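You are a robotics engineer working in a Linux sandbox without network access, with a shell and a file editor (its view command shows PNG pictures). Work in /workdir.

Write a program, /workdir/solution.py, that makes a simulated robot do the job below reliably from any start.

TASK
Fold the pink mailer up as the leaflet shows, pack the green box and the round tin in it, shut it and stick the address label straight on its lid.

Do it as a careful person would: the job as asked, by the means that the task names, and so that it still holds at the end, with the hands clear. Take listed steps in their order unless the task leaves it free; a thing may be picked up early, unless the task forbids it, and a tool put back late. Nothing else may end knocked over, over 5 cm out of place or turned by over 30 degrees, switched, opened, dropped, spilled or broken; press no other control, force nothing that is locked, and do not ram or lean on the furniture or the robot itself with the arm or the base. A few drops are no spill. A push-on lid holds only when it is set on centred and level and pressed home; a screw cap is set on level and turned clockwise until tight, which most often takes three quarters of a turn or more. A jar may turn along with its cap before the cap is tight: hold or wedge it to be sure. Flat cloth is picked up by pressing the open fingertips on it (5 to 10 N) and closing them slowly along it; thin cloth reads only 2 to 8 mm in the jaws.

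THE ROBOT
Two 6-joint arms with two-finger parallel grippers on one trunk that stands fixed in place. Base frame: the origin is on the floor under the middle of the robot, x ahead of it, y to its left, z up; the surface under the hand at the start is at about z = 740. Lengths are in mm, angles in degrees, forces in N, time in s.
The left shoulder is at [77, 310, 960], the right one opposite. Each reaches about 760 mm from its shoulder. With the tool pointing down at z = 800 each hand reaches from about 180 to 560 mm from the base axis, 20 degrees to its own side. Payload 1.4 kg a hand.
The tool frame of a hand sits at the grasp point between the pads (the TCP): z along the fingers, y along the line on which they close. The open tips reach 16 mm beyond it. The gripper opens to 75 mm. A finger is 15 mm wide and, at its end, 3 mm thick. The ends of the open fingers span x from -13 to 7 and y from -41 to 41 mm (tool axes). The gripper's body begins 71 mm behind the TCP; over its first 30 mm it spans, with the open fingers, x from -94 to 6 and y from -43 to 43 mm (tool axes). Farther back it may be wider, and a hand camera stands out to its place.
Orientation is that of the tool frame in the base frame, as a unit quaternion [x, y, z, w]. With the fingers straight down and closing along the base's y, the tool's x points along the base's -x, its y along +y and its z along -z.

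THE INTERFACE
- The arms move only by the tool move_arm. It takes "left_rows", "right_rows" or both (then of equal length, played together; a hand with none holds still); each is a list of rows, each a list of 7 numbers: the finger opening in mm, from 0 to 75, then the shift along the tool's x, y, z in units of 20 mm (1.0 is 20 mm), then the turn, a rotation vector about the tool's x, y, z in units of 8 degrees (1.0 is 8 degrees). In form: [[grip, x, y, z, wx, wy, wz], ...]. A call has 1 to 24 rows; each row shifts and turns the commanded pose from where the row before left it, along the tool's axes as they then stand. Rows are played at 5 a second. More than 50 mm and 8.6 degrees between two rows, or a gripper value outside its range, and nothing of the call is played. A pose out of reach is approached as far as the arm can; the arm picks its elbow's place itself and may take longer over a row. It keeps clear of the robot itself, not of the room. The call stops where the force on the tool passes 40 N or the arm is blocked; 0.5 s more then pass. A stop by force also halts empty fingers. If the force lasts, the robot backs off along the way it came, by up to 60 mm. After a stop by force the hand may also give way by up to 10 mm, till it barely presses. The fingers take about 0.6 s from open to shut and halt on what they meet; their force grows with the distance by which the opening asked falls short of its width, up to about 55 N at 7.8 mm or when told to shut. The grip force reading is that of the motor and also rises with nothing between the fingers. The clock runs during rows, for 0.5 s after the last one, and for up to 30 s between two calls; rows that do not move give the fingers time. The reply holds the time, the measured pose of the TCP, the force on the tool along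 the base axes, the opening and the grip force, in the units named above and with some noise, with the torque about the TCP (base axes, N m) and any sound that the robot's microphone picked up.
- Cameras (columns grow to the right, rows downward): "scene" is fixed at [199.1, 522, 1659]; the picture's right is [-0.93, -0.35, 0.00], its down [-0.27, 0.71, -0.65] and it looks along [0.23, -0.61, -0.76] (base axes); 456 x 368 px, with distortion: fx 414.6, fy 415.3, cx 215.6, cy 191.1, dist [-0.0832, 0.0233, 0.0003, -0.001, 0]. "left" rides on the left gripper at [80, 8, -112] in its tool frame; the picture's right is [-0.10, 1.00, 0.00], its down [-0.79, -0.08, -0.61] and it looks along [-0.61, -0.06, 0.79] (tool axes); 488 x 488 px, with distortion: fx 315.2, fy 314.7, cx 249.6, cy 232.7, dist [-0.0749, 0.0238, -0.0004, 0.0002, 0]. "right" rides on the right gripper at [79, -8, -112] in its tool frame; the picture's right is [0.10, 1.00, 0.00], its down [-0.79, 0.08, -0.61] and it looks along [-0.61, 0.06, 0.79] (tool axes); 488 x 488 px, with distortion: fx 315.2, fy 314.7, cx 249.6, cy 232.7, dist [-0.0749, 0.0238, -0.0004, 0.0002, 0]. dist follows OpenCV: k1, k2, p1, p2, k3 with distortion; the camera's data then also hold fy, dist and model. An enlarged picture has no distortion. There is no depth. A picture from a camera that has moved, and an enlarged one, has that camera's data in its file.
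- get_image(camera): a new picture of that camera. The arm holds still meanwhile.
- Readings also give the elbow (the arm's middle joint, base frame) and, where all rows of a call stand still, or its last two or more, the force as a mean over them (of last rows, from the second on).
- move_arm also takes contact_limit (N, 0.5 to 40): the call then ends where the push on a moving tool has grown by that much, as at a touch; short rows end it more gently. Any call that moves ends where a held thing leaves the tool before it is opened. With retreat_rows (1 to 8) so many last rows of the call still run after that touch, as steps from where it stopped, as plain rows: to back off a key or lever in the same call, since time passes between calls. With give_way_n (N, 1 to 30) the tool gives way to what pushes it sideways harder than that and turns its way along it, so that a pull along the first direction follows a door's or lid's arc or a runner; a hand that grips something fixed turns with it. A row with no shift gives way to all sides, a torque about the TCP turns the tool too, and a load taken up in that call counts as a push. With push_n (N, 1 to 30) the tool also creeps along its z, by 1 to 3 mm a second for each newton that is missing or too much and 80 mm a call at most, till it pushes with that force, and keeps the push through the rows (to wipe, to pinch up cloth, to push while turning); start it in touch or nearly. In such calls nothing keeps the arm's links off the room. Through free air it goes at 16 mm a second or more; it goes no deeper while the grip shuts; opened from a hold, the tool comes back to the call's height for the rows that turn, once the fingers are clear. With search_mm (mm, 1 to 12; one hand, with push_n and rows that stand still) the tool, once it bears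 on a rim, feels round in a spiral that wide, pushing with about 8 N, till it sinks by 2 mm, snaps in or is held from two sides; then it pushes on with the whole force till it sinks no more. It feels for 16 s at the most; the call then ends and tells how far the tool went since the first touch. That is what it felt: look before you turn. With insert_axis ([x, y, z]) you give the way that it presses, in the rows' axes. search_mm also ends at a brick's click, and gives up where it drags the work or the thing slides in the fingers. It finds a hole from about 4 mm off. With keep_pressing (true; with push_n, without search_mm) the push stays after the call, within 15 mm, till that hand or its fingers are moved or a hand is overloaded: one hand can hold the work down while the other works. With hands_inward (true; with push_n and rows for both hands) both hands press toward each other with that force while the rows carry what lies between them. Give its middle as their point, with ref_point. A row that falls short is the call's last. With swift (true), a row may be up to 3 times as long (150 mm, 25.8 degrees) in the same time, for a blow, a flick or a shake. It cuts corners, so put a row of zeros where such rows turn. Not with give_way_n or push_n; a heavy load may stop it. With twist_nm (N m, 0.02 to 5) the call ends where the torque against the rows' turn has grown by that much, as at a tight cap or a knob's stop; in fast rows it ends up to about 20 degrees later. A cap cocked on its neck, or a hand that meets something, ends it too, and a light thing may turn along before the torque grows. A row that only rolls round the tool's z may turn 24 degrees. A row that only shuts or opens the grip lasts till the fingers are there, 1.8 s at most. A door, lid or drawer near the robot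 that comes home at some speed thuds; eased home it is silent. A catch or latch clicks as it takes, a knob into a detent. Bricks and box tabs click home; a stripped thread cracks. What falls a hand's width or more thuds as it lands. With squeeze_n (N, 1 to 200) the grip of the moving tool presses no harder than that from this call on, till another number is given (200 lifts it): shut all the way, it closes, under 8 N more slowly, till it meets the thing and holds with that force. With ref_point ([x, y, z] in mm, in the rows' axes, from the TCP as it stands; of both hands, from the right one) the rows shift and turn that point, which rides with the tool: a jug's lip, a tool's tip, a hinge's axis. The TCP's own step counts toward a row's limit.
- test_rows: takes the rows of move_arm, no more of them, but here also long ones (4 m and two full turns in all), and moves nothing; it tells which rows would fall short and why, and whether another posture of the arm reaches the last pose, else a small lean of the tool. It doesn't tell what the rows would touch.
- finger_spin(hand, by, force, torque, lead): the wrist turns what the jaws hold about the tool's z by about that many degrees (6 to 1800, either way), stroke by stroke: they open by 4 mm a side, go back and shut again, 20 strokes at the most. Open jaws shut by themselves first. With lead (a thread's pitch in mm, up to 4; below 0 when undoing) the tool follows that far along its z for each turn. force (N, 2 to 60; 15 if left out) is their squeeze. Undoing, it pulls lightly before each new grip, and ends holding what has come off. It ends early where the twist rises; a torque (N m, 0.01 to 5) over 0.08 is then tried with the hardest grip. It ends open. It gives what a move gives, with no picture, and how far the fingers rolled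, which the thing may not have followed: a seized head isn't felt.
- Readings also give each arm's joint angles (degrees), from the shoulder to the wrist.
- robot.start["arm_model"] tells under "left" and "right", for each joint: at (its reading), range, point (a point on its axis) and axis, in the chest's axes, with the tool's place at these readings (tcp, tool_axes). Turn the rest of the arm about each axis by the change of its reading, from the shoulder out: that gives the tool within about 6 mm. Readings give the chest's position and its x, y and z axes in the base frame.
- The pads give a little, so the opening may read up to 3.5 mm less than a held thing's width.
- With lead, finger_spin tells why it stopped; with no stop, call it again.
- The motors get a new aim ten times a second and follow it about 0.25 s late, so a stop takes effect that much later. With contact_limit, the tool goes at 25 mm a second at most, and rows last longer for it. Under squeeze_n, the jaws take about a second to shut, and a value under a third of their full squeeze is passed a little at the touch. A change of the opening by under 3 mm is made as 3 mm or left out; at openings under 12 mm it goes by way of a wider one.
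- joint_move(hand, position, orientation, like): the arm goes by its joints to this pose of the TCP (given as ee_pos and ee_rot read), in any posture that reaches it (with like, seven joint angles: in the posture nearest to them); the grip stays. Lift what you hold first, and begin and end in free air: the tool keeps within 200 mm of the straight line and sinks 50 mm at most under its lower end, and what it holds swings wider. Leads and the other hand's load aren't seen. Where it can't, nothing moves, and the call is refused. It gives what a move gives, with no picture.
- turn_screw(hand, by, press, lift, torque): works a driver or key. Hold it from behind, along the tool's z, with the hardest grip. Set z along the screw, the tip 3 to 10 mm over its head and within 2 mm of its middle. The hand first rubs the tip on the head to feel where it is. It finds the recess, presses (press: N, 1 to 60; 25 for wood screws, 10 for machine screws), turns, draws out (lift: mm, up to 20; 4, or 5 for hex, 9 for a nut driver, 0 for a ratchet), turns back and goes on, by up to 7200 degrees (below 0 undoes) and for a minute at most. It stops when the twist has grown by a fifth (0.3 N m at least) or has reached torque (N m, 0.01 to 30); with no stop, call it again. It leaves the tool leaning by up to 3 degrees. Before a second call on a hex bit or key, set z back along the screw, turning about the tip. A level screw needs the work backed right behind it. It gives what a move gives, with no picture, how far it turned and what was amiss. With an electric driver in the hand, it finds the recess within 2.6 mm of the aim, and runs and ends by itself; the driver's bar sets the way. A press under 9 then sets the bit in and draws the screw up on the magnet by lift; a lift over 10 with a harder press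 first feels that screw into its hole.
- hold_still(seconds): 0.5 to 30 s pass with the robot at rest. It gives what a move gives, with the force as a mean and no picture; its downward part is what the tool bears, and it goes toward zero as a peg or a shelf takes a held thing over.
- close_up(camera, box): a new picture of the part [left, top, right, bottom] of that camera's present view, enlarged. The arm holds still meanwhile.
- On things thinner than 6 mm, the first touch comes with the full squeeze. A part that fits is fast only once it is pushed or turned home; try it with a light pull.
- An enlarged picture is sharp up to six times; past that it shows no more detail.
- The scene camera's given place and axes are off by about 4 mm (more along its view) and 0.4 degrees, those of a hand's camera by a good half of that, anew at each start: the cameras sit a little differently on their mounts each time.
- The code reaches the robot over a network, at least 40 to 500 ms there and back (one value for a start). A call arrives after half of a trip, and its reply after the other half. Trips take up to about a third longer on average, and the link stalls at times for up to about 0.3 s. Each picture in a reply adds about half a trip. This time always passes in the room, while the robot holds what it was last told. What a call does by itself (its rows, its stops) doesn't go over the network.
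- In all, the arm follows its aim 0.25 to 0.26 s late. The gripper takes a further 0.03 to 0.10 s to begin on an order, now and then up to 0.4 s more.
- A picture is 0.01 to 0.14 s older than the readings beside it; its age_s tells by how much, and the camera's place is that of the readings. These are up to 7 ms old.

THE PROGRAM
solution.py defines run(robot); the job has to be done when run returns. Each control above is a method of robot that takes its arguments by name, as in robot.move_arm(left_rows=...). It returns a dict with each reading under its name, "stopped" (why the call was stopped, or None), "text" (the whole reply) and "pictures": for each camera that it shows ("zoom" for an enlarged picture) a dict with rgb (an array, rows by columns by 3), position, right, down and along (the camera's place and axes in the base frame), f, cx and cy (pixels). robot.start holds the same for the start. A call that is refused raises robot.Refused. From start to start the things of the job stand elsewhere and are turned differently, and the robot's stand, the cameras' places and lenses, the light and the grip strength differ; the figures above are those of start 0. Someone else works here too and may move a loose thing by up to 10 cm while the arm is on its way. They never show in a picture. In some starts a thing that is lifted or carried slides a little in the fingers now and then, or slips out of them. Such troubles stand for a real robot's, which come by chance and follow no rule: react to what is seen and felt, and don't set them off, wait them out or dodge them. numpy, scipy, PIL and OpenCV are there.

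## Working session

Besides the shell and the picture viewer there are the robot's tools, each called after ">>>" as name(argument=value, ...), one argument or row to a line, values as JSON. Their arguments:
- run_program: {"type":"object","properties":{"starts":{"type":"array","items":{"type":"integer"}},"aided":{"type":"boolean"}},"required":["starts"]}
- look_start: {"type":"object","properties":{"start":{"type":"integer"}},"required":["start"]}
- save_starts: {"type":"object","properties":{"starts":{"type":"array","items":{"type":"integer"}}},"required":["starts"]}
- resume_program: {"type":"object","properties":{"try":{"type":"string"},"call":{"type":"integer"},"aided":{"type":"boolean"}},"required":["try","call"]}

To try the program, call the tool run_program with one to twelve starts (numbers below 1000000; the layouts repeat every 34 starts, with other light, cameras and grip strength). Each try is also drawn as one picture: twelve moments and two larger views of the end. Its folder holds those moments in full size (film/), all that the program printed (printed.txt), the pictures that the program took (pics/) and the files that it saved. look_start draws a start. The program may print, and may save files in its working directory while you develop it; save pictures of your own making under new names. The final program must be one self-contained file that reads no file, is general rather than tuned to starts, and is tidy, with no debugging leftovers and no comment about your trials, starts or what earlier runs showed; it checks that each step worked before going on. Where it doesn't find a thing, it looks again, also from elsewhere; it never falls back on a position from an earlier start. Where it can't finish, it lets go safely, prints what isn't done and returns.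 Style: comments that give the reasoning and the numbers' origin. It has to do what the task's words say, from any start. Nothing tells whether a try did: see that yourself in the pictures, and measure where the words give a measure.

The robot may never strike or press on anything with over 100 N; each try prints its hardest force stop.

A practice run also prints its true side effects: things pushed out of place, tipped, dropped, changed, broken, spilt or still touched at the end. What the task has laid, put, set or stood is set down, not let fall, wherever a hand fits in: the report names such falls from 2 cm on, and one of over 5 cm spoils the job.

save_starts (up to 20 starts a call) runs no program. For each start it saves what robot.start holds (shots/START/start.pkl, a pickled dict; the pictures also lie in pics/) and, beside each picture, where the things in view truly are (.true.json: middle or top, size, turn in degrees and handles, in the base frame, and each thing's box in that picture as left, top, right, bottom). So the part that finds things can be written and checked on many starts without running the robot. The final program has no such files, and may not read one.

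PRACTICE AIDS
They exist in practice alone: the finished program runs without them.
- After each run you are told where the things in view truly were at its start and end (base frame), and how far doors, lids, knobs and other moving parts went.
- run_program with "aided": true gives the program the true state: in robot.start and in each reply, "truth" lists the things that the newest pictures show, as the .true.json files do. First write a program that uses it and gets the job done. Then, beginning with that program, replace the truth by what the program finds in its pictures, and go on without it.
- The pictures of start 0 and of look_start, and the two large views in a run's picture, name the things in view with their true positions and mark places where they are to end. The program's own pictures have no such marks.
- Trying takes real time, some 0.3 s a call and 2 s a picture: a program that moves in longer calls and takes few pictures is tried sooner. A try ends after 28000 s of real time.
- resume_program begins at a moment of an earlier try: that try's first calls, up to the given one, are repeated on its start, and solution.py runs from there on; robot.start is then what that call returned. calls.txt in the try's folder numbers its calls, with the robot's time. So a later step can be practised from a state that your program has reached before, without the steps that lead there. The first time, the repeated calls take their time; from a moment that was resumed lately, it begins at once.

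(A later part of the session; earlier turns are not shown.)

```bash
cd /workdir; sed -n 1,330p src/k_job.py
```

```text
# ---------------------------------------------------------------------------- the job

def on_flat(press=0.0):
    """Pressed down so, the fingertips grip the board better than the table does."""
    return At((-5, 62, -2), held(90, 35), 50, (0, 0, -press))


def overbent(back):
    return on_lid(back, 0, press=9, bend=130 + 4 * (back - 90))


def back_needs(side):
    land, _, down, leaning = pinch("back", 0)
    work = [land, down, leaning[-1], behind_wing(14, 14), behind_wing(14, 70), overbent(90)]
    return [(OTHER[side], on_base("back", 22)), (OTHER[side], on_flat(8))] + [(side, at) for at in work]


def pressing_front(force):
    at = before_front(16, 136, 0)
    return touch(at.tip - at.grip / 2 * at.R[:, 1], at.R, at.grip, -1, force * along(-65))


def front_needs(side):
    land, _, down, leaning = pinch("front", 0)
    return [(OTHER[side], on_base("front", 22))] + [(side, at) for at in (land.off(-5, 0, 0), down, leaning[-1], before_front(16, 16, 1.5, 7), pressing_front(28))]


def ear_needs(side, mailer):
    work = [behind_flap(ear, mailer, angle, 2) for ear in ("back ear", "front ear") for angle in (0, 140)]
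    return [(OTHER[side], on_front(0, 5))] + [(side, at) for at in work + [at.off(0, 35, 25) for at in work[::2]]]


UNDER_FLAP = under_side(11, 121, 24, 48, 56, pitch=15)


def beside_lid(back, lid):
    """The way in from the side to the leaning lid."""
    astride = on_lid(back, 60, lid).but(R=held(90, 45, -2)).off(8, 0, 0)
    return [astride.off(0, 80, 25), astride]


def side_needs(side, mailer):
    work = [UNDER_FLAP.off(0, 38, 4), UNDER_FLAP, on_side(28, 70, 0, 4), on_side(90, 0, 0, -3, 19), ROLL_UP[1], ROLL_UP[-1], ROLL_IN[3], on_roll(21, 0, 12)]
    holds = [on_front(0, 5)] + (beside_lid(68, 68) + [on_lid(92, 0, press=7)] if mailer.folds["back"] < 82 else [])
    return [(OTHER[side], at) for at in holds] + [(side, at) for at in work]


def in_box(name, z, grip, pitch):
    """The green box goes in across the middle and is pushed back; the tin goes in before it."""
    return At((2, 0, z), held(90, pitch, 6), grip) if name == "green box" else At((-18, 0, z), held(180, pitch), grip)


def pack_needs():
    return [("left", in_box(name, z, 60, pitch)) for name, pitch in zip(LOOSE, (0, 20)) for z in (5, 100)]


def on_top(u, v, z=0.0, press=0.0, grip=26):
    return At((u, v, LID_TOP + z), held(90, 6), grip, (0, 0, -press))


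LID_TOP = 58.5
TUCK_PITCH = {"left": 30, "right": 15}  # the left hand only holds the tuck, and reaches farther when tipped


def shut_needs():
    wings = [behind_flap("wing", None, angle, 3) for angle in (0, 152)]
    right = [on_tuck(74, 0, 6, 1), SHUTTING[0][-1], SHUTTING[2][-1], SHUTTING[-1][-1], at_label(13, LID_TOP + 3, 0), at_label(-20, LID_TOP + 14, 12)]
    both = [(side, at) for side in SIDES for at in wings + [wings[0].off(0, 35, 22), on_tuck(0, 0, 6, pitch=TUCK_PITCH[side])]]
    return both + [("right", at) for at in right] + [("left", on_top(18, 0, press=8))]


class Job(Planner):
    def __init__(self, robot):
        super().__init__(robot)
        self.holds = dict.fromkeys(SIDES)

    def at(self, side, at):
        return at.into(side, self.mailer.origin, self.mailer.yaw)

    def move(self, side, way, speed=120, **options):
        """Plays a way that is given for the left hand in the mailer's axes."""
        self.go(side, [self.at(side, at) for at in way], speed, **options)

    def reach(self, side, way, speed=120, **options):
        """Like move, but from wherever the hand is."""
        self.travel(side, self.at(side, way[0]))
        self.move(side, way[1:], speed, **options)

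    def fold(self, side, name):
        return self.mailer.folds[name if name in PANELS else f"{side} {name}"]

    def expect(self, side, folds):
        self.mailer = self.mailer.folded({name if name in PANELS else f"{side} {name}": angle for name, angle in folds.items()})

    def look(self, side, az=125):
        self.face(side, self.mailer.at(20, 0, 30), az, 15, distance=400)
        self.measure([self.hands.view(side)])

    # ------------------------------------------------------------------------ holding

    def let_go(self, side):
        if self.holds[side]:
            here = self.hands.goal[side]
            wide = here.grip if here.grip > 20 else 36
            leaving = [here.off(0, 0, 10, out=20, grip=wide), here.off(0, 0, 15, out=80, grip=wide)]
            if self.holds[side] == "tuck":
                leaving = [here.off(*self.mailer.R @ [0, 62 * SIGN[side], 18], grip=wide)]
            self.go(side, [here.off(), here.off(grip=wide)] + leaving, squeeze_n=200)
            self.holds[side] = None

    def hold_base(self, side, at):
        self.let_go(side)
        self.reach(side, [at.off(0, 0, 25, out=50), at.off(0, 0, 14)])
        self.holds[side] = "base"
        self.move(side, [at.off(0, 0, -1), at], 40)

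    def hold_front(self, side):
        if self.holds[side] != "front":
            self.let_go(side)
            angle = min(self.fold(side, "front"), 90) - 2
            self.reach(side, [on_front(30, 0, angle).off(out=75), on_front(30, 0, angle)])
            self.holds[side] = "front"
            self.move(side, [on_front(20, 0, angle), on_front(0, 0, angle), on_front(0, 5), on_front(0, 5)], squeeze_n=200)
            self.expect(side, {"front": 88})
            if not 0.8 < self.hands.width(side) < 5:
                raise Failed("the front wall is not in the jaws")

    def hold_lid(self, side):
        """Takes the lid from the side and stands it and the back wall upright."""
        self.let_go(side)
        back = min(self.fold(side, "back"), 84)
        self.reach(side, beside_lid(back, back + self.fold(side, "lid")))
        self.holds[side] = "lid"
        self.move(side, [on_lid(min(back + 6, 90), 30).but(R=held(90, 45, -6))] + [on_lid(min(back + 14, 90), 0)] * 2, squeeze_n=200)
        self.move(side, [on_lid(92, 0, press=7)], 50)
        self.expect(side, {"back": 90, "lid": 0})
        if not 0.8 < self.hands.width(side) < 5:
            raise Failed("the lid is not in the jaws")

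    def hold_tuck(self, side):
        if self.holds[side] != "tuck":
            self.let_go(side)
            holding = on_tuck(0, 0, 6, pitch=TUCK_PITCH[side])
            astride = At((self.mailer.spot("tuck", 251, 26) - self.mailer.origin) @ self.mailer.R, holding.R, 40)
            self.reach(side, [astride.off(0, 62, 14), astride])
            self.holds[side] = "tuck"
            self.move(side, [astride.but(grip=0)] * 3 + [holding], squeeze_n=200)
            self.expect(side, {"lid": 90 - self.fold(side, "back"), "tuck": 0})
            if not 0.8 < self.hands.width(side) < 5:
                raise Failed("the tuck flap is not in the jaws")

    def stand_by(self, side):
        """Takes a hand out of the other one's way."""
        self.let_go(side)
        if SIGN[side] * (self.hands.goal[side].tip - self.mailer.origin) @ self.mailer.R[:, 1] < 190:
            self.face(side, self.mailer.at(0, SIGN[side] * 160, 0), 120, 15)

    # ------------------------------------------------------------------------ making room

    def find(self, name):
        """Looks at a thing from near by, and all round the bench if it is not where it was seen last."""
        side, last = "right" if name == "label" else "left", self.bench.blocks.get(name)
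        targets = [vec(x, SIGN[side] * y, TABLE) for x, y in ((470, 260), (600, 200), (330, 300), (560, 380), (450, 100), (380, 450))]
        targets = ([last.centre] if last else []) + targets
        for _ in range(10):
            if not targets:
                break
            target = targets.pop(0)
            self.face(side, target, 170, 12, distance=330)
            view = self.hands.view(side)
            block = spot(view, colour_masks(view, self.table[side]), name)
            if block and block.misfit < 1.5:
                self.bench.note(name, block)
                if norm(block.centre - target) < 40:
                    return block
                targets.insert(0, block.centre)
        raise Failed(f"the {name} is nowhere to be seen")

    def slide(self, name, room):
        self.let_go("left")
        self.stand_by("right")
        block = self.find(name)
        at, shift = self.best_slide(name, room)
        self.travel("left", at.off(0, 0, 40))
        self.go("left", [at.off(0, 0, 10)])
        self.go("left", [at.off(), at], 40)
        # The soft arm trails by about a centimetre under the thing's friction.
        shift = shift + 8 * unit(shift)
        self.go("left", [at.but(tip=at.tip + shift)], 70)
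        here = self.hands.pose("left")[0]
        self.go("left", [at.but(tip=here).off(0, 0, 8), at.but(tip=here).off(0, 0, 50)])
        block.centre[:2] = here[:2]
        self.find(name)

    def choose(self, options):
        """Of several ways to do a piece of work, {hand: needs}, the best one and the place for it.
        Loose things that stand in its way are slid aside first."""
        for _ in range(3):
            plans = {side: self.best_place(needs) for side, needs in options.items()}
            side = min(plans, key=lambda side: plans[side][1])
            if plans[side][1] < 40:
                break
            free = {side: self.best_place(needs, LOOSE) for side, needs in options.items()}
            other = min(free, key=lambda side: free[side][1])
            if free[other][1] > plans[side][1] - 25:
                break
            room = self.room(free[other][0], options[other])
            self.slide(min((name for name in LOOSE if name in self.bench.blocks), key=lambda name: self.bench.blocks[name].gap(room)), room)
        return side, plans[side][0]

    def drag(self, options):
        """Both hands drag the blank to where one of them can raise a wall; gives that hand."""
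        for attempt in range(3):
            side, place = self.choose(options)
            step = place - self.mailer.place
            if attempt == 2 or norm(step * [1, 1, 3]) < (20 if attempt else 1):
                return side
            for hand in sorted(SIDES, key=lambda hand: SIGN[hand] * (self.hands.goal[hand].tip[1] - self.mailer.origin[1])):
                self.stand_by(OTHER[hand]) if not self.holds[OTHER[hand]] else None
                self.hold_base(hand, on_flat(8))
            places = np.linspace(self.mailer.place, place + [*(6 * unit(step[:2])), 0], 6)[1:]
            self.play({hand: self.hands.track(hand, [on_flat(8).into(hand, *level(p)) for p in places], 50) for hand in SIDES})
            self.mailer = self.mailer.placed(*place)
            for hand in SIDES:
                self.hands.goal[hand].tip[:2] = self.hands.pose(hand)[0][:2]
                self.let_go(hand)
            self.stand_by(OTHER[side])
            self.look(side)

    def shift(self, side, hold, place):
        """Moves the mailer, which the hand holds in this way, just clear of the table. Tells whether it did."""
        if norm(place - self.mailer.place) < 1:
            return False
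        self.move(side, [hold.off(0, 0, 2)])
        self.mailer = self.mailer.placed(*place)
        self.move(side, [hold.off(0, 0, 2)] * 3, 80)
        return True

    def carry(self, side, needs):
        """The hand takes the front wall, and carries the mailer to where the work can be done."""
        place = self.choose({side: needs})[1]
        self.stand_by(OTHER[side])
        self.hold_front(side)
        if self.shift(side, on_front(0), place):
            self.move(side, [on_front(0, 5)])

    # ------------------------------------------------------------------------ folding

    def start_crease(self, side, wall):
        land, across, down, leaning = pinch(wall, self.fold(side, wall))
        outside = land.off(*(5 * across))
        self.reach(side, [outside.off(0, 0, 50), outside.off(0, 0, 12)], squeeze_n=200)
        self.holds[side] = "edge"
        # Landing beyond the edge and sliding in puts the outer fingertip against it.
        sliding = land.but(push=-7 * across - 5 * UP)
        self.move(side, [outside.off(0, 0, -2), outside.but(push=-5 * UP), sliding, sliding], 40)
        self.move(side, [down])
        self.move(side, [down.but(grip=45)] * 2, squeeze_n=5)
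        self.move(side, leaning + leaning[-1:] * 10, 40)
        # The card springs back between the opening fingers.
        width = self.hands.goal[side].grip = self.hands.width(side)
        back = [at.but(grip=grip) for at, grip in zip(leaning[::-2], np.linspace(width, 75, len(leaning[::-2])))]
        self.move(side, back + [down, outside.off(0, 0, 6), outside.off(0, 0, 64)], squeeze_n=200)
        self.holds[side] = None
        self.expect(side, {wall: 14})

    def raise_back(self):
        side = self.drag({side: back_needs(side) for side in SIDES})
        if self.fold(side, "back") < 45:
            self.stand_by(side)
            self.hold_base(OTHER[side], on_base("back", 22))
            self.look(side, 110)
            for _ in range(4):
                if self.fold(side, "back") < 8:
                    self.start_crease(side, "back")
                    self.look(side, 110)
            start = self.fold(side, "back")
            if start < 8:
                raise Failed("the back crease will not start")
            behind = behind_wing(start, start, 0, gap=7)
            self.reach(side, [behind.off(0, 0, 60), behind.off(0, 0, 12)])
            self.holds[side] = "lid"
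            self.move(side, [behind.off(0, 0, -5), behind.off(0, 0, -3), behind_wing(start, start)], 40)
            self.move(side, [behind_wing(start, back) for back in np.arange(start + 2, 72, 4)], 60)
            # The rear finger keeps the lid up while the hand slides in to its middle.
            upright = on_lid(88, 45, 97).but(R=held(90, 45), push=(-1, 0, 0)).off(-21, 0, -2).but(push=(-1, 0, 0))
            self.move(side, [upright.but(tip=upright.tip + [0, 38, 0]), upright], 60)
            self.move(side, [on_lid(90, 20, 93).off(-8, 0, 0)] + [on_lid(90, 0, 92)] * 4, 60)
            if not 0.8 < self.hands.width(side) < 5:
                raise Failed("the lid is not in the jaws")
            self.move(side, [overbent(90)], 60)
        else:
            self.hold_lid(side)
        self.stand_by(OTHER[side])
        self.expect(side, {"back": 90})
        self.shift(side, on_lid(90, 0), self.best_place([(side, overbent(back)) for back in (90, 140)])[0])
        self.move(side, [overbent(back) for back in range(90, 141, 10)], 80)
        self.hands.wait(14)
        self.move(side, [on_lid(back, 0, press=(back - 70) / 7, bend=3 * (back - 80)) for back in (125, 110, 95)] + [on_lid(80, 0, 82), on_lid(80, 50, 82)], 80)
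        self.let_go(side)
        self.expect(side, {"back": 68})
        self.look(side, 110)

    def raise_front(self):
        side = self.drag({side: front_needs(side) for side in SIDES})
        self.stand_by(side)
        self.hold_base(OTHER[side], on_base("front", 22))
        self.look(side, 150)
        for _ in range(5):
            if self.fold(side, "front") < 9:
                self.start_crease(side, "front")
                self.look(side, 150)
        start = self.fold(side, "front")
        if start < 9:
            raise Failed("the front crease will not start")

        def against(angle):
            return before_front(start, angle, np.interp(angle, [min(start, 49), 50, 90, 135], [1.5, 4, 5, 6]))

        before = before_front(start, start, 0, gap=7)
        self.reach(side, [before.off(0, 0, 45), before.off(0, 0, 10)])
        self.holds[side] = "edge"
        self.move(side, [before.off(0, 0, -1), before.off(0, 0, 1)], 40)
        self.move(side, [against(angle) for angle in np.arange(start, 134, 5)] + [against(136)], 60)
        self.move(side, [pressing_front(force) for force in (12, 20, 28, 28)])
        self.hands.wait(10)
        leaving = [before_front(start, angle, 0) for angle in (95, 80, 70)]
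        self.move(side, [against(angle) for angle in (136, 125, 110)] + leaving + [leaving[-1].off(0, 0, 50)], 60)
```

```bash
cd /workdir; sed -n 330,600p src/k_job.py; cat src/z_dev.py
```

```text
        self.move(side, [against(angle) for angle in (136, 125, 110)] + leaving + [leaving[-1].off(0, 0, 50)], 60)
        self.holds[side] = None
        self.expect(side, {"front": 85})
        self.let_go(OTHER[side])
        self.look(side, 150)

    def sweep(self, side, flap, most, force, seconds):
        """Sweeps an ear or a wing inward with the shut fingers."""
        start = max(self.fold(side, flap), 0)
        behind = behind_flap(flap, self.mailer, start, gap=11)
        self.reach(side, [behind.off(0, 35, 70), behind.off(0, 35, 22), behind])
        self.holds[side] = "edge"
        angles = [start + 5] + [angle for angle in np.linspace(15, most, 9) if angle > start + 8]
        self.move(side, [behind_flap(flap, self.mailer, angle, np.interp(angle - start, [0, 30, 135], [0.5, 0.8 * force, force])) for angle in angles], 60)
        self.hands.wait(seconds)
        leaving = [behind_flap(flap, self.mailer, angle) for angle in (120, 100, 80, 65)]
        self.move(side, leaving + [leaving[-1].off(0, 45, 25), leaving[-1].off(0, 60, 75)], 80)
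        self.holds[side] = None
        self.expect(side, {flap: 85})

    def fold_ears(self, side):
        self.carry(OTHER[side], ear_needs(side, self.mailer))
        self.look(side)
        for ear, most in (("back ear", 145), ("front ear", 140)):
            if self.fold(side, ear) < 70:
                self.sweep(side, ear, most, 2, 6)
                self.look(side)

    def bend_side(self, side):
        """Lifts the side flap and bends the two creases of the wall's top."""
        holder = OTHER[side]
        self.carry(holder, side_needs(side, self.mailer))
        self.look(side, 160)
        if self.fold(side, "outer") < 25:
            # With the mailer lifted, a finger fits under the flap.
            held_down = self.hands.goal[holder]
            self.reach(side, [UNDER_FLAP.off(0, 38, 74), UNDER_FLAP.off(0, 38, 4)])
            self.go(holder, [held_down.off(0, 0, 33)])
            self.holds[side] = "edge"
            self.move(side, [UNDER_FLAP], 60)
            self.go(holder, [held_down.off(), held_down], 50)
            self.move(side, [under_side(outer, 121, 24, 46, 44, 1.5) for outer in (20, 32, 44)] + [under_side(45, WALL, -2, 45, 40, 1.5)], 80)
            outer = 45
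        else:
            outer = min(self.fold(side, "outer"), 70)
            self.reach(side, [on_side(outer, 0, 44).off(out=85), on_side(outer, 0, 36)], 80)
            self.holds[side] = "edge"
        self.move(side, [on_side(outer, 0, 0)] * 4, squeeze_n=30)
        self.move(side, [on_side(38, 30, 0, 3), on_side(28, 70, 0, 4), on_side(50, 40, 0, -1), on_side(70, 20, 0, -2, 19), on_side(90, 0, 0, -3, 19)], 70)
        self.move(side, [on_side(70, 15, 0), on_side(50, 28, 0), on_side(50, 28, 30), on_side(50, 28, 30).off(out=75)], squeeze_n=200)
        self.holds[side] = None
        self.expect(side, {"outer": 46, "top": 30})
        self.look(side, 160)

    def roll_side(self, side):
        holder = OTHER[side]
        self.carry(holder, side_needs(side, self.mailer))
        # The back ear goes into the wall only with the back wall upright; the first wall then keeps it so.
        if self.fold(side, "back") < 82:
            self.let_go(holder)
            self.look(holder)
            self.hold_lid(holder)
        self.look(side, 160)
        self.reach(side, ROLL_UP, 80)
        self.holds[side] = "wall"
        self.move(side, ROLL_IN[:4], 50)
        self.move(side, ROLL_IN[4:] + [on_roll(16, 0)] * 2, squeeze_n=50)
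        # A light grip slides down the walls and takes the inner one's tabs home.
        self.move(side, [on_roll(16, 22), on_roll(26, 22)])
        self.move(side, [on_roll(26, 0)] * 5, squeeze_n=6)
        self.move(side, [on_roll(21, 0, 12)] * 2, 30)
        self.move(side, [on_roll(21, 26), on_roll(90, 26).off(-6, 0, 0)], squeeze_n=200)
        self.holds[side] = None
        self.expect(side, {"outer": 90, "top": 85, "inner": 95, "back ear": 90, "front ear": 90})
        self.let_go(holder)
        self.look(side, 160)

    # ------------------------------------------------------------------------ packing and shutting

    def pack(self, name):
        if self.best_place(pack_needs())[1] != self.place_costs(self.mailer.place[None], pack_needs(), ())[0]:
            self.carry("right", pack_needs())
        self.stand_by("right")
        self.find(name)
        for _ in range(2):
            if self.best_grip(name)[2] > 45:
                self.slide(name, self.outline(self.mailer.place))
        self.look("left")
        block = self.find(name)
        grip, pitch, _ = self.best_grip(name)
        self.travel("left", grip.off(0, 0, 70))
        self.go("left", [grip.off(0, 0, 26), grip], 80)
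        self.go("left", [grip.but(grip=0)] * 5, squeeze_n=15)
        self.holds["left"] = name
        if not 36 < self.hands.width("left") < 47:
            raise Failed(f"the {name} is not in the jaws")
        del self.bench.blocks[name]
        self.go("left", [grip.off(0, 0, 70, grip=0)])
        self.load["left"] = balls((np.outer([-0.5, 0, 0.5], rz(block.yaw)[:, 0]) * (block.size[0] - block.size[1]) + 5 * UP) @ grip.R + TIP * UP, 24)
        self.reach("left", [in_box(name, 105, 0, pitch), in_box(name, 30, 0, pitch), in_box(name, 7, 0, pitch)], 80)
        self.load["left"] = np.zeros((0, 4))
        if self.hands.width("left") < 36:
            raise Failed(f"the {name} slipped out")
        self.move("left", [in_box(name, 7, 56, pitch)] * 3 + [in_box(name, 32, 56, pitch)], squeeze_n=200)
        if name == "green box":
            stick = At((-28, 0, 10), held(90), 0)
            self.move("left", [in_box(name, 32, 0, pitch), stick.off(0, 0, 22), stick])
            self.move("left", [At((5, 0, 10), held(90, 0, 8), 0, (2, 0, 0))], 60)
            self.move("left", [stick.off(18, 0, 2), stick.off(18, 0, 90)])
        else:
            self.move("left", [in_box(name, 100, 56, pitch)])
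        self.holds["left"] = None
        self.packed.add(name)
        self.look("left")

    def fold_wing(self, side):
        holder = OTHER[side]
        if self.holds[holder] != "tuck":
            self.stand_by(side)
            self.look(holder)
            self.hold_tuck(holder)
        self.look(side)
        self.sweep(side, "wing", 152, 3, 4)
        self.look(side)

    def bend_tuck(self):
        self.stand_by("left")
        self.hold_tuck("right")
        self.move("right", [on_tuck(tuck, 0, 6, min(tuck / 16, 1)) for tuck in (8, 16, 30, 45, 60, 74)], 60)
        self.hands.wait(4)
        self.move("right", [on_tuck(60, 0, 3, 0.5), on_tuck(45, 0), on_tuck(45, 30), on_tuck(45, 30).off(out=40)], 80)
        self.holds["right"] = None
        self.expect("right", {"tuck": 43})
        self.look("right", 110)

    def shut(self):
        self.stand_by("left")
        lid, tuck = self.fold("right", "lid") + self.fold("right", "back") - 90, self.fold("right", "tuck")
        self.reach("right", [over_ridge(lid, tuck, 5, 60).off(0, 0, 30), over_ridge(lid, tuck, 2, 60).off(0, 0, 4)], 80)
        self.holds["right"] = "ridge"
        for way in SHUTTING:
            self.move("right", way, 40)
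        self.hands.wait(3)
        self.move("right", [SHUTTING[-1][-1].off(0, 0, z) for z in (0, 25, 70)], 60)
        self.holds["right"] = None
        self.expect("right", {"lid": 90, "tuck": 90, "left wing": 90, "right wing": 90})
        self.look("right", 110)

    def stick_label(self):
        self.stand_by("left")
        label = self.find("label")

        def at_feeder(depth, z, grip, lean):
            return at_label(depth, z, grip, lean).into("right", label.centre, label.yaw)

        def on_mailer(depth, z, grip, lean=60):
            return at_label(depth + 1, LID_TOP + z, grip, lean)

        # The flatter the hand lies the less it bends the label, but the nearer its wrist comes to the stand.
        lean = min((60, 52, 45, 40), key=lambda lean: self.strain("right", at_feeder(-22, 2, 30, lean), ("label", "feeder")) - lean / 2)
        self.travel("right", at_feeder(-24, 25, 30, lean))
        self.go("right", [at_feeder(-22, 2, 30, lean), at_feeder(12, 2, 30, lean)], 60)
        self.go("right", [at_feeder(12, 3, grip, lean) for grip in (15, 0, 0)], squeeze_n=200)
        self.go("right", [at_feeder(8, 25, 0, lean), at_feeder(-5, 70, 0, lean)], 50)
        self.reach("right", [on_mailer(12, 85, 0), on_mailer(25, 50, 0), on_mailer(24, 38, 0)], 50)
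        self.move("right", [on_mailer(17, 22, 0), on_mailer(13, 8, 0), on_mailer(12, 3, 0)], 40)
        # The glue holds on to the lower finger, so the other hand keeps the label down while that one leaves.
        self.reach("left", [on_top(18, 50, 80), on_top(18, 0, 25)])
        self.move("left", [on_top(18, 0), on_top(18, 0, press=8)], 40)
        self.move("right", [on_mailer(15, 8, 12)] * 3, 40)
        self.move("right", [on_mailer(4, 9, 12), on_mailer(-8, 10, 12), on_mailer(-20, 14, 12), on_mailer(-25, 50, 12, 50)], 30)
        self.stand_by("right")
        for v in (0, 19, -19):
            self.move("left", [on_top(18, v, 12), on_top(22, v), on_top(22, v, press=4), on_top(-22, v, press=4), on_top(-22, v), on_top(-22, v, 12)], 60)
        self.move("left", [on_top(-10, 0, 70)])
        self.labelled = True
        self.look("left")

    # ------------------------------------------------------------------------ all of it

    def look_round(self):
        sights = self.learn_arms()[0]
        views = [view for view, _ in sights]
        self.table = {side: table_colour([view for view in views if view.side == side]) for side in SIDES}
        for side in SIDES:
            for x, y, az, pitch in ((560, 250, 165, 22), (430, 330, 180, 5)):
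                self.face(side, vec(x, SIGN[side] * y, TABLE), az, pitch, distance=400)
                views.append(self.hands.view(side))
        masks = [colour_masks(view, self.table[view.side]) for view in views]
        things = {}
        for name in THINGS:
            found = [block for block in (spot(view, mask, name) for view, mask in zip(views, masks)) if block]
            if found:
                things[name] = min(found, key=lambda block: block.misfit + block.range / 300)
        self.bench = survey(views, masks, self.mailer, things)
        self.packed, self.labelled = set(), False

    def insist(self, what, done, attempt, *args):
        """Tries a step until the pictures show it done."""
        for _ in range(4):
            if done():
                return
            try:
                attempt(*args)
            except Failed as why:
                print(f"{what}: {why}")
                self.recover()
        if not done():
            raise Failed(what)

    def recover(self):
        for side in SIDES:
            with suppress(Failed):
                self.let_go(side)
            self.holds[side], self.load[side] = None, np.zeros((0, 4))
        self.stand_by("right")
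        self.look("left")

    def steps(self):
        fold = self.fold
        yield "raising the back wall", lambda: fold("left", "back") > 55, self.raise_back
        yield "raising the front wall", lambda: fold("left", "front") > 78, self.raise_front
        for side in SIDES:
            yield f"folding the {side} ears in", lambda: min(fold(side, "back ear"), fold(side, "front ear")) >= 70, self.fold_ears, side
        for side in SIDES[::-1]:
            yield f"bending the {side} flap", lambda: fold(side, "outer") > 30 and fold(side, "top") + fold(side, "inner") > 12, self.bend_side, side
            yield f"rolling the {side} wall", lambda: fold(side, "outer") > 82, self.roll_side, side
        for name in LOOSE:
            yield f"packing the {name}", lambda: name in self.packed, self.pack, name
        yield "placing the mailer", lambda: self.ready, self.make_ready
        for side in SIDES[::-1]:
            yield f"folding the {side} wing in", lambda: fold(side, "wing") > 82, self.fold_wing, side
        yield "bending the tuck flap", lambda: fold("right", "tuck") > 35, self.bend_tuck
        yield "shutting the lid", lambda: fold("right", "back") + fold("right", "lid") > 174, self.shut
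        yield "sticking the label on", lambda: self.labelled, self.stick_label

    ready = False

    def make_ready(self):
        self.carry("right", shut_needs())
        self.let_go("right")
        self.ready = True


# ---------------------------------------------------------------- development aids
import pickle, os, sys, time, glob, traceback, json
np.set_printoptions(precision=1, suppress=True, linewidth=220)
_log = open('log.txt', 'w', buffering=1)
def log(*a): _log.write(' '.join(map(str, a)) + '\n')
NAMES = {'front':'front wall','back':'back wall','lid':'lid','tuck':'tuck flap'}
SHORT = {'front':'F','back':'B','lid':'lid','tuck':'tuck'}
for _s in SIDES:
    for _a,_b,_k in (('front ear','front ear','fe'),('back ear','back ear','be'),('outer','outer wall','o'),('top','wall top','t'),('inner','inner wall','i'),('wing','lid wing','w')):
        NAMES[f'{_s} {_a}'] = f'{_s} {_b}'; SHORT[f'{_s} {_a}'] = _s[0].upper()+_k
class Dev: job = None; truth = {}; n = 0; gauge = None; t = 0; shots = 0
def true_place():
    m = Dev.truth.get('pink mailer')
    return None if m is None else gauged(vec(*m['centre'][:2], m['yaw'] + 90))
def gauged(p):
    if Dev.gauge is None: return p
    a, b = Dev.gauge; d = rz(b[2] - a[2])[:2, :2] @ (p[:2] - a[:2]) + b[:2]
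    return vec(*d, p[2] + b[2] - a[2])
def true_folds(): return {k: Dev.truth['pink mailer ' + n]['now'] for k, n in NAMES.items() if 'pink mailer ' + n in Dev.truth}
def fold_line(f): return ' '.join(f'{SHORT[k]}={v:.0f}' for k, v in f.items() if k in SHORT and abs(v) > 0.6)
def truth_line():
    m = Dev.truth.get('pink mailer')
    return (f"{true_place()} tilt {m['tilt']} " if m else '') + fold_line(true_folds())
class Counting:
    def __init__(s, robot): s._r = robot; s.start = robot.start; s.Refused = robot.Refused
    def __getattr__(s, k):
        f = getattr(s._r, k)
        def g(**kw):
            try: r = f(**kw)
            except s.Refused as e: log('    ! refused', k, str(e)[:200]); raise
            Dev.n += 1; Dev.t = r.get('t', Dev.t)
            if r.get('truth') is not None and r.get('pictures'): Dev.truth.update({t['name']: t for t in r['truth']}); Dev.fresh = {t['name'] for t in r['truth']}
            if k in ('move_arm', 'joint_move', 'hold_still'):
                for line in r['text'].split('\n'):
                    if not line.startswith(('t:', 'stops so far', 'left_', 'right_', 'left joints', 'right joints', 'chest')): log('    !', line[:230])
            return r
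        return g
_play = Hands.play
def _logged_play(self, tracks, **options):
    out = _play(self, tracks, **options); m = Dev.job.mailer if Dev.job else None
    o, M = (m.origin, m.R) if m else (np.zeros(3), np.eye(3))
    where = [f.name for f in traceback.extract_stack()[:-1] if f.name not in ('play', 'move', '<module>', 'run', 'main', 'do', '<lambda>', 'go', 'reach', 'insist', 'face', 'dev_run')][-2:]
    for s, tr in tracks.items():
        p, Rr = self.pose(s); a = tr.way[-1]
        log(f"#{Dev.n} {self.reply['t']} {'/'.join(where)} {s[0].upper()}{len(tr.way)} at {M.T@(p-o)} d {M.T@(p-a.tip)} r {M.T@turn_of(Rr@a.R.T)} F {M.T@self.reply[s+'_contact_force']}{' w %.1f' % self.width(s) if a.grip < 74 else ''}", out[1] or '')
        LAGS.append((s, tr.aims[-1], self.joints(s), tr.aims[-1] - tr.aims[max(-2, -len(tr.aims))], norm(a.push)))
    return out
LAGS = []
Hands.play = _logged_play
def scene_shot(j, tag='', half=190, centre=None):
    sc = Dev.scene; d = np.array([sc['right'], sc['down'], sc['along']]) @ ((j.mailer.at(20, 0, 50) if centre is None else centre) - sc['position'])
    x, y, w = sc['cx'] + sc['f']*d[0]/d[2], sc['cy'] + sc['f']*d[1]/d[2], sc['f']*half/d[2]
    r = j.hands.robot.close_up(camera='scene', box=[max(0,x-w), max(0,y-w*.8), min(455,x+w), min(367,y+w*.8)])
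    cv2.imwrite(f'v{Dev.n:03d}{tag}.jpg', r['pictures']['zoom']['rgb'][..., ::-1]); log(f'#{Dev.n}   >> {tag}', truth_line())
def slim(view):
    d = dict(vars(view))
    for k in ('tint', 'pink', 'dark', 'border'): d.pop(k, None)
    return d
def begin(robot, cls):
    Dev.scene = {k: v for k, v in robot.start['pictures']['scene'].items() if k != 'rgb'}
    Dev.truth = {t['name']: t for t in robot.start.get('truth') or []}
    Dev.job = cls(Counting(robot)); return Dev.job

DRY = bool(os.environ.get('DRY'))
class Pk(pickle.Pickler):
    def persistent_id(s, o):
        if isinstance(o, type) and o.__module__ == Job.__module__: return o.__name__
        if isinstance(o, Counting): return 'robot'
def unpk(path, robot):
    class U(pickle.Unpickler):
        def persistent_load(s, k): return robot if k == 'robot' else globals()[k]
    return U(open(path, 'rb')).load()
def thing_truth(name):
    t = Dev.truth.get({'tin': 'round tin', 'label': 'address label'}.get(name, name))
    return None if t is None else vec(*gauged(vec(*t['centre'][:2], t['yaw'] + 90 * (name == 'label'))), t['centre'][2])
class DevJob(Job):
    cheat = True; extra = False
    def measure(self, views):
        if DRY:
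            M_[0] = self.mailer; return
        prior = self.mailer; t0 = time.process_time()
        if not self.cheat or hasattr(Job, 'measure'): Job.measure(self, views)
        got = self.mailer; side = views[0].side
        rec = dict(n=Dev.n, step=Dev.step, views=[slim(v) for v in views], prior=(prior.place, prior.folds), holds=dict(self.holds))
        if Dev.aided:
            missing = [k for k, n in NAMES.items() if 'pink mailer ' + n not in Dev.fresh]
            if missing: self.hands.robot.get_image(camera='scene')
            if self.extra: rec['more'] = [slim(self.hands.view(OTHER[side]))]
            tp, tf = true_place(), true_folds(); tp[2] = prior.yaw + wrap(tp[2] - prior.yaw, 180)
            rec['truth'] = tp, tf, Dev.truth['pink mailer']['tilt'], Dev.truth['pink mailer']['centre'][2]
            bad = {SHORT[k]: round(got.folds[k] - v) for k, v in tf.items() if abs(got.folds[k] - v) > 4}
            log(f'#{Dev.n} LOOK {side[0]} true', truth_line(), '| moved', tp - prior.place, '| err', got.place - tp, bad, f'{time.process_time()-t0:.1f}s')
            if self.cheat: self.mailer = Mailer((*tp[:2], TABLE), rz(tp[2]), tf)
        else: log(f'#{Dev.n} LOOK {side[0]}', got.place, fold_line(got.folds), '| moved', got.place - prior.place, f'sup {got.support:.2f}', f'{time.process_time()-t0:.1f}s')
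        rec['got'] = got.place, got.folds
        for v in rec['views'] + rec.get('more', []): v['rgb'] = cv2.imencode('.png', v['rgb'])[1]
        pickle.dump(rec, open(f'look{Dev.n:04d}.pkl', 'wb'))
    def find(self, name):
        if DRY:
            b = self.bench.blocks[name]; self.face('right' if name == 'label' else 'left', b.centre, 170, 12, distance=330); return b
        b = super().find(name); log(f'#{Dev.n} FIND', name, b.centre, round(b.yaw, 1), round(b.misfit, 2), 'true', thing_truth(name)); return b
    def best_place(self, needs, skip=()):
        t0 = time.process_time(); p, c = super().best_place(needs, skip); log('   PLAN', self.mailer.place, '->', p, f'cost {c:.0f}', skip, f'{time.process_time()-t0:.1f}s'); return p, c
    def best_slide(self, name, room):
        at, shift = super().best_slide(name, room); log('   SLIDE', name, at.tip, shift, at.R[:, 2] * 10); return at, shift
    def best_grip(self, name):
        out = super().best_grip(name); log('   GRIP', name, out[0].R[:, 2] * 10, out[1:]); return out
    def travel(self, side, goal):
        try: super().travel(side, goal)
        except Failed as e: log('   ! travel:', e); raise
    def look_round(self):
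        if not DRY:
            super().look_round()
            t = Dev.truth.get('pink mailer')
            if t: Dev.gauge = vec(*t['centre'][:2], t['yaw'] + 90), self.mailer.place
            log('SURVEY', self.mailer.place, 'gauge', Dev.gauge, 'edge', self.bench.edge, {k: (b.centre, round(b.yaw)) for k, b in self.bench.blocks.items()}); return
        T = Dev.truth; self.mailer = M_[0]; self.packed, self.labelled = set(), False
        for a in self.hands.arm.values(): a.errors = a.errors * 0
        self.hands.anchor()
        x0 = max(self.mailer.points('rim')[:, 0].max() + 10, 550); C = Bench.CELLS
        self.bench = Bench(np.where((C[:, 0] > x0) & (C[:, 1] > -350) & (C[:, 1] < 40), 20 + 2.2 * (C[:, 0] - x0), 0), 190)
        for k in THINGS:
            t = thing_truth(k); self.bench.note(k, Block((*t[:2], TABLE + THINGS[k][1]), t[2], THINGS[k][0]))
def dev_run(robot, resume=None, upto=None, cheat=True, extra=False):
    if resume:
        c = Counting(robot); j, d = unpk(f'/workdir/runs/{resume}.pkl', c); Dev.job = j
        for k, v in d.items(): setattr(Dev, k, v)
    else:
        j = begin(robot, DevJob); Dev.k = 0; Dev.step = 'survey'
    Dev.aided = robot.start.get('truth') is not None; j.cheat = cheat and Dev.aided; j.extra = extra
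    try:
        if not resume: j.look_round()
        for k, step in enumerate(j.steps()):
            if k < Dev.k: continue
            Dev.k, Dev.step = k, step[0]
            if not DRY: Pk(open(f'ck{k}.pkl', 'wb')).dump((j, {a: getattr(Dev, a) for a in ('k', 'n', 'gauge', 'truth', 'scene', 't', 'step')}))
            if k == upto: break
            log(f'#{Dev.n} {Dev.t} ===== ck{k}', step[0]); j.insist(*step)
        log(f'#{Dev.n} {Dev.t} ===== END cpu {time.process_time():.0f}')
    except Failed as e: log('===== FAILED', e); print('FAILED', e)
    except Exception: log(traceback.format_exc()); print(traceback.format_exc()[-300:])
_print = print
def print(*a): log('   PRINT', *a); _print(*a)
M_ = [None]
```

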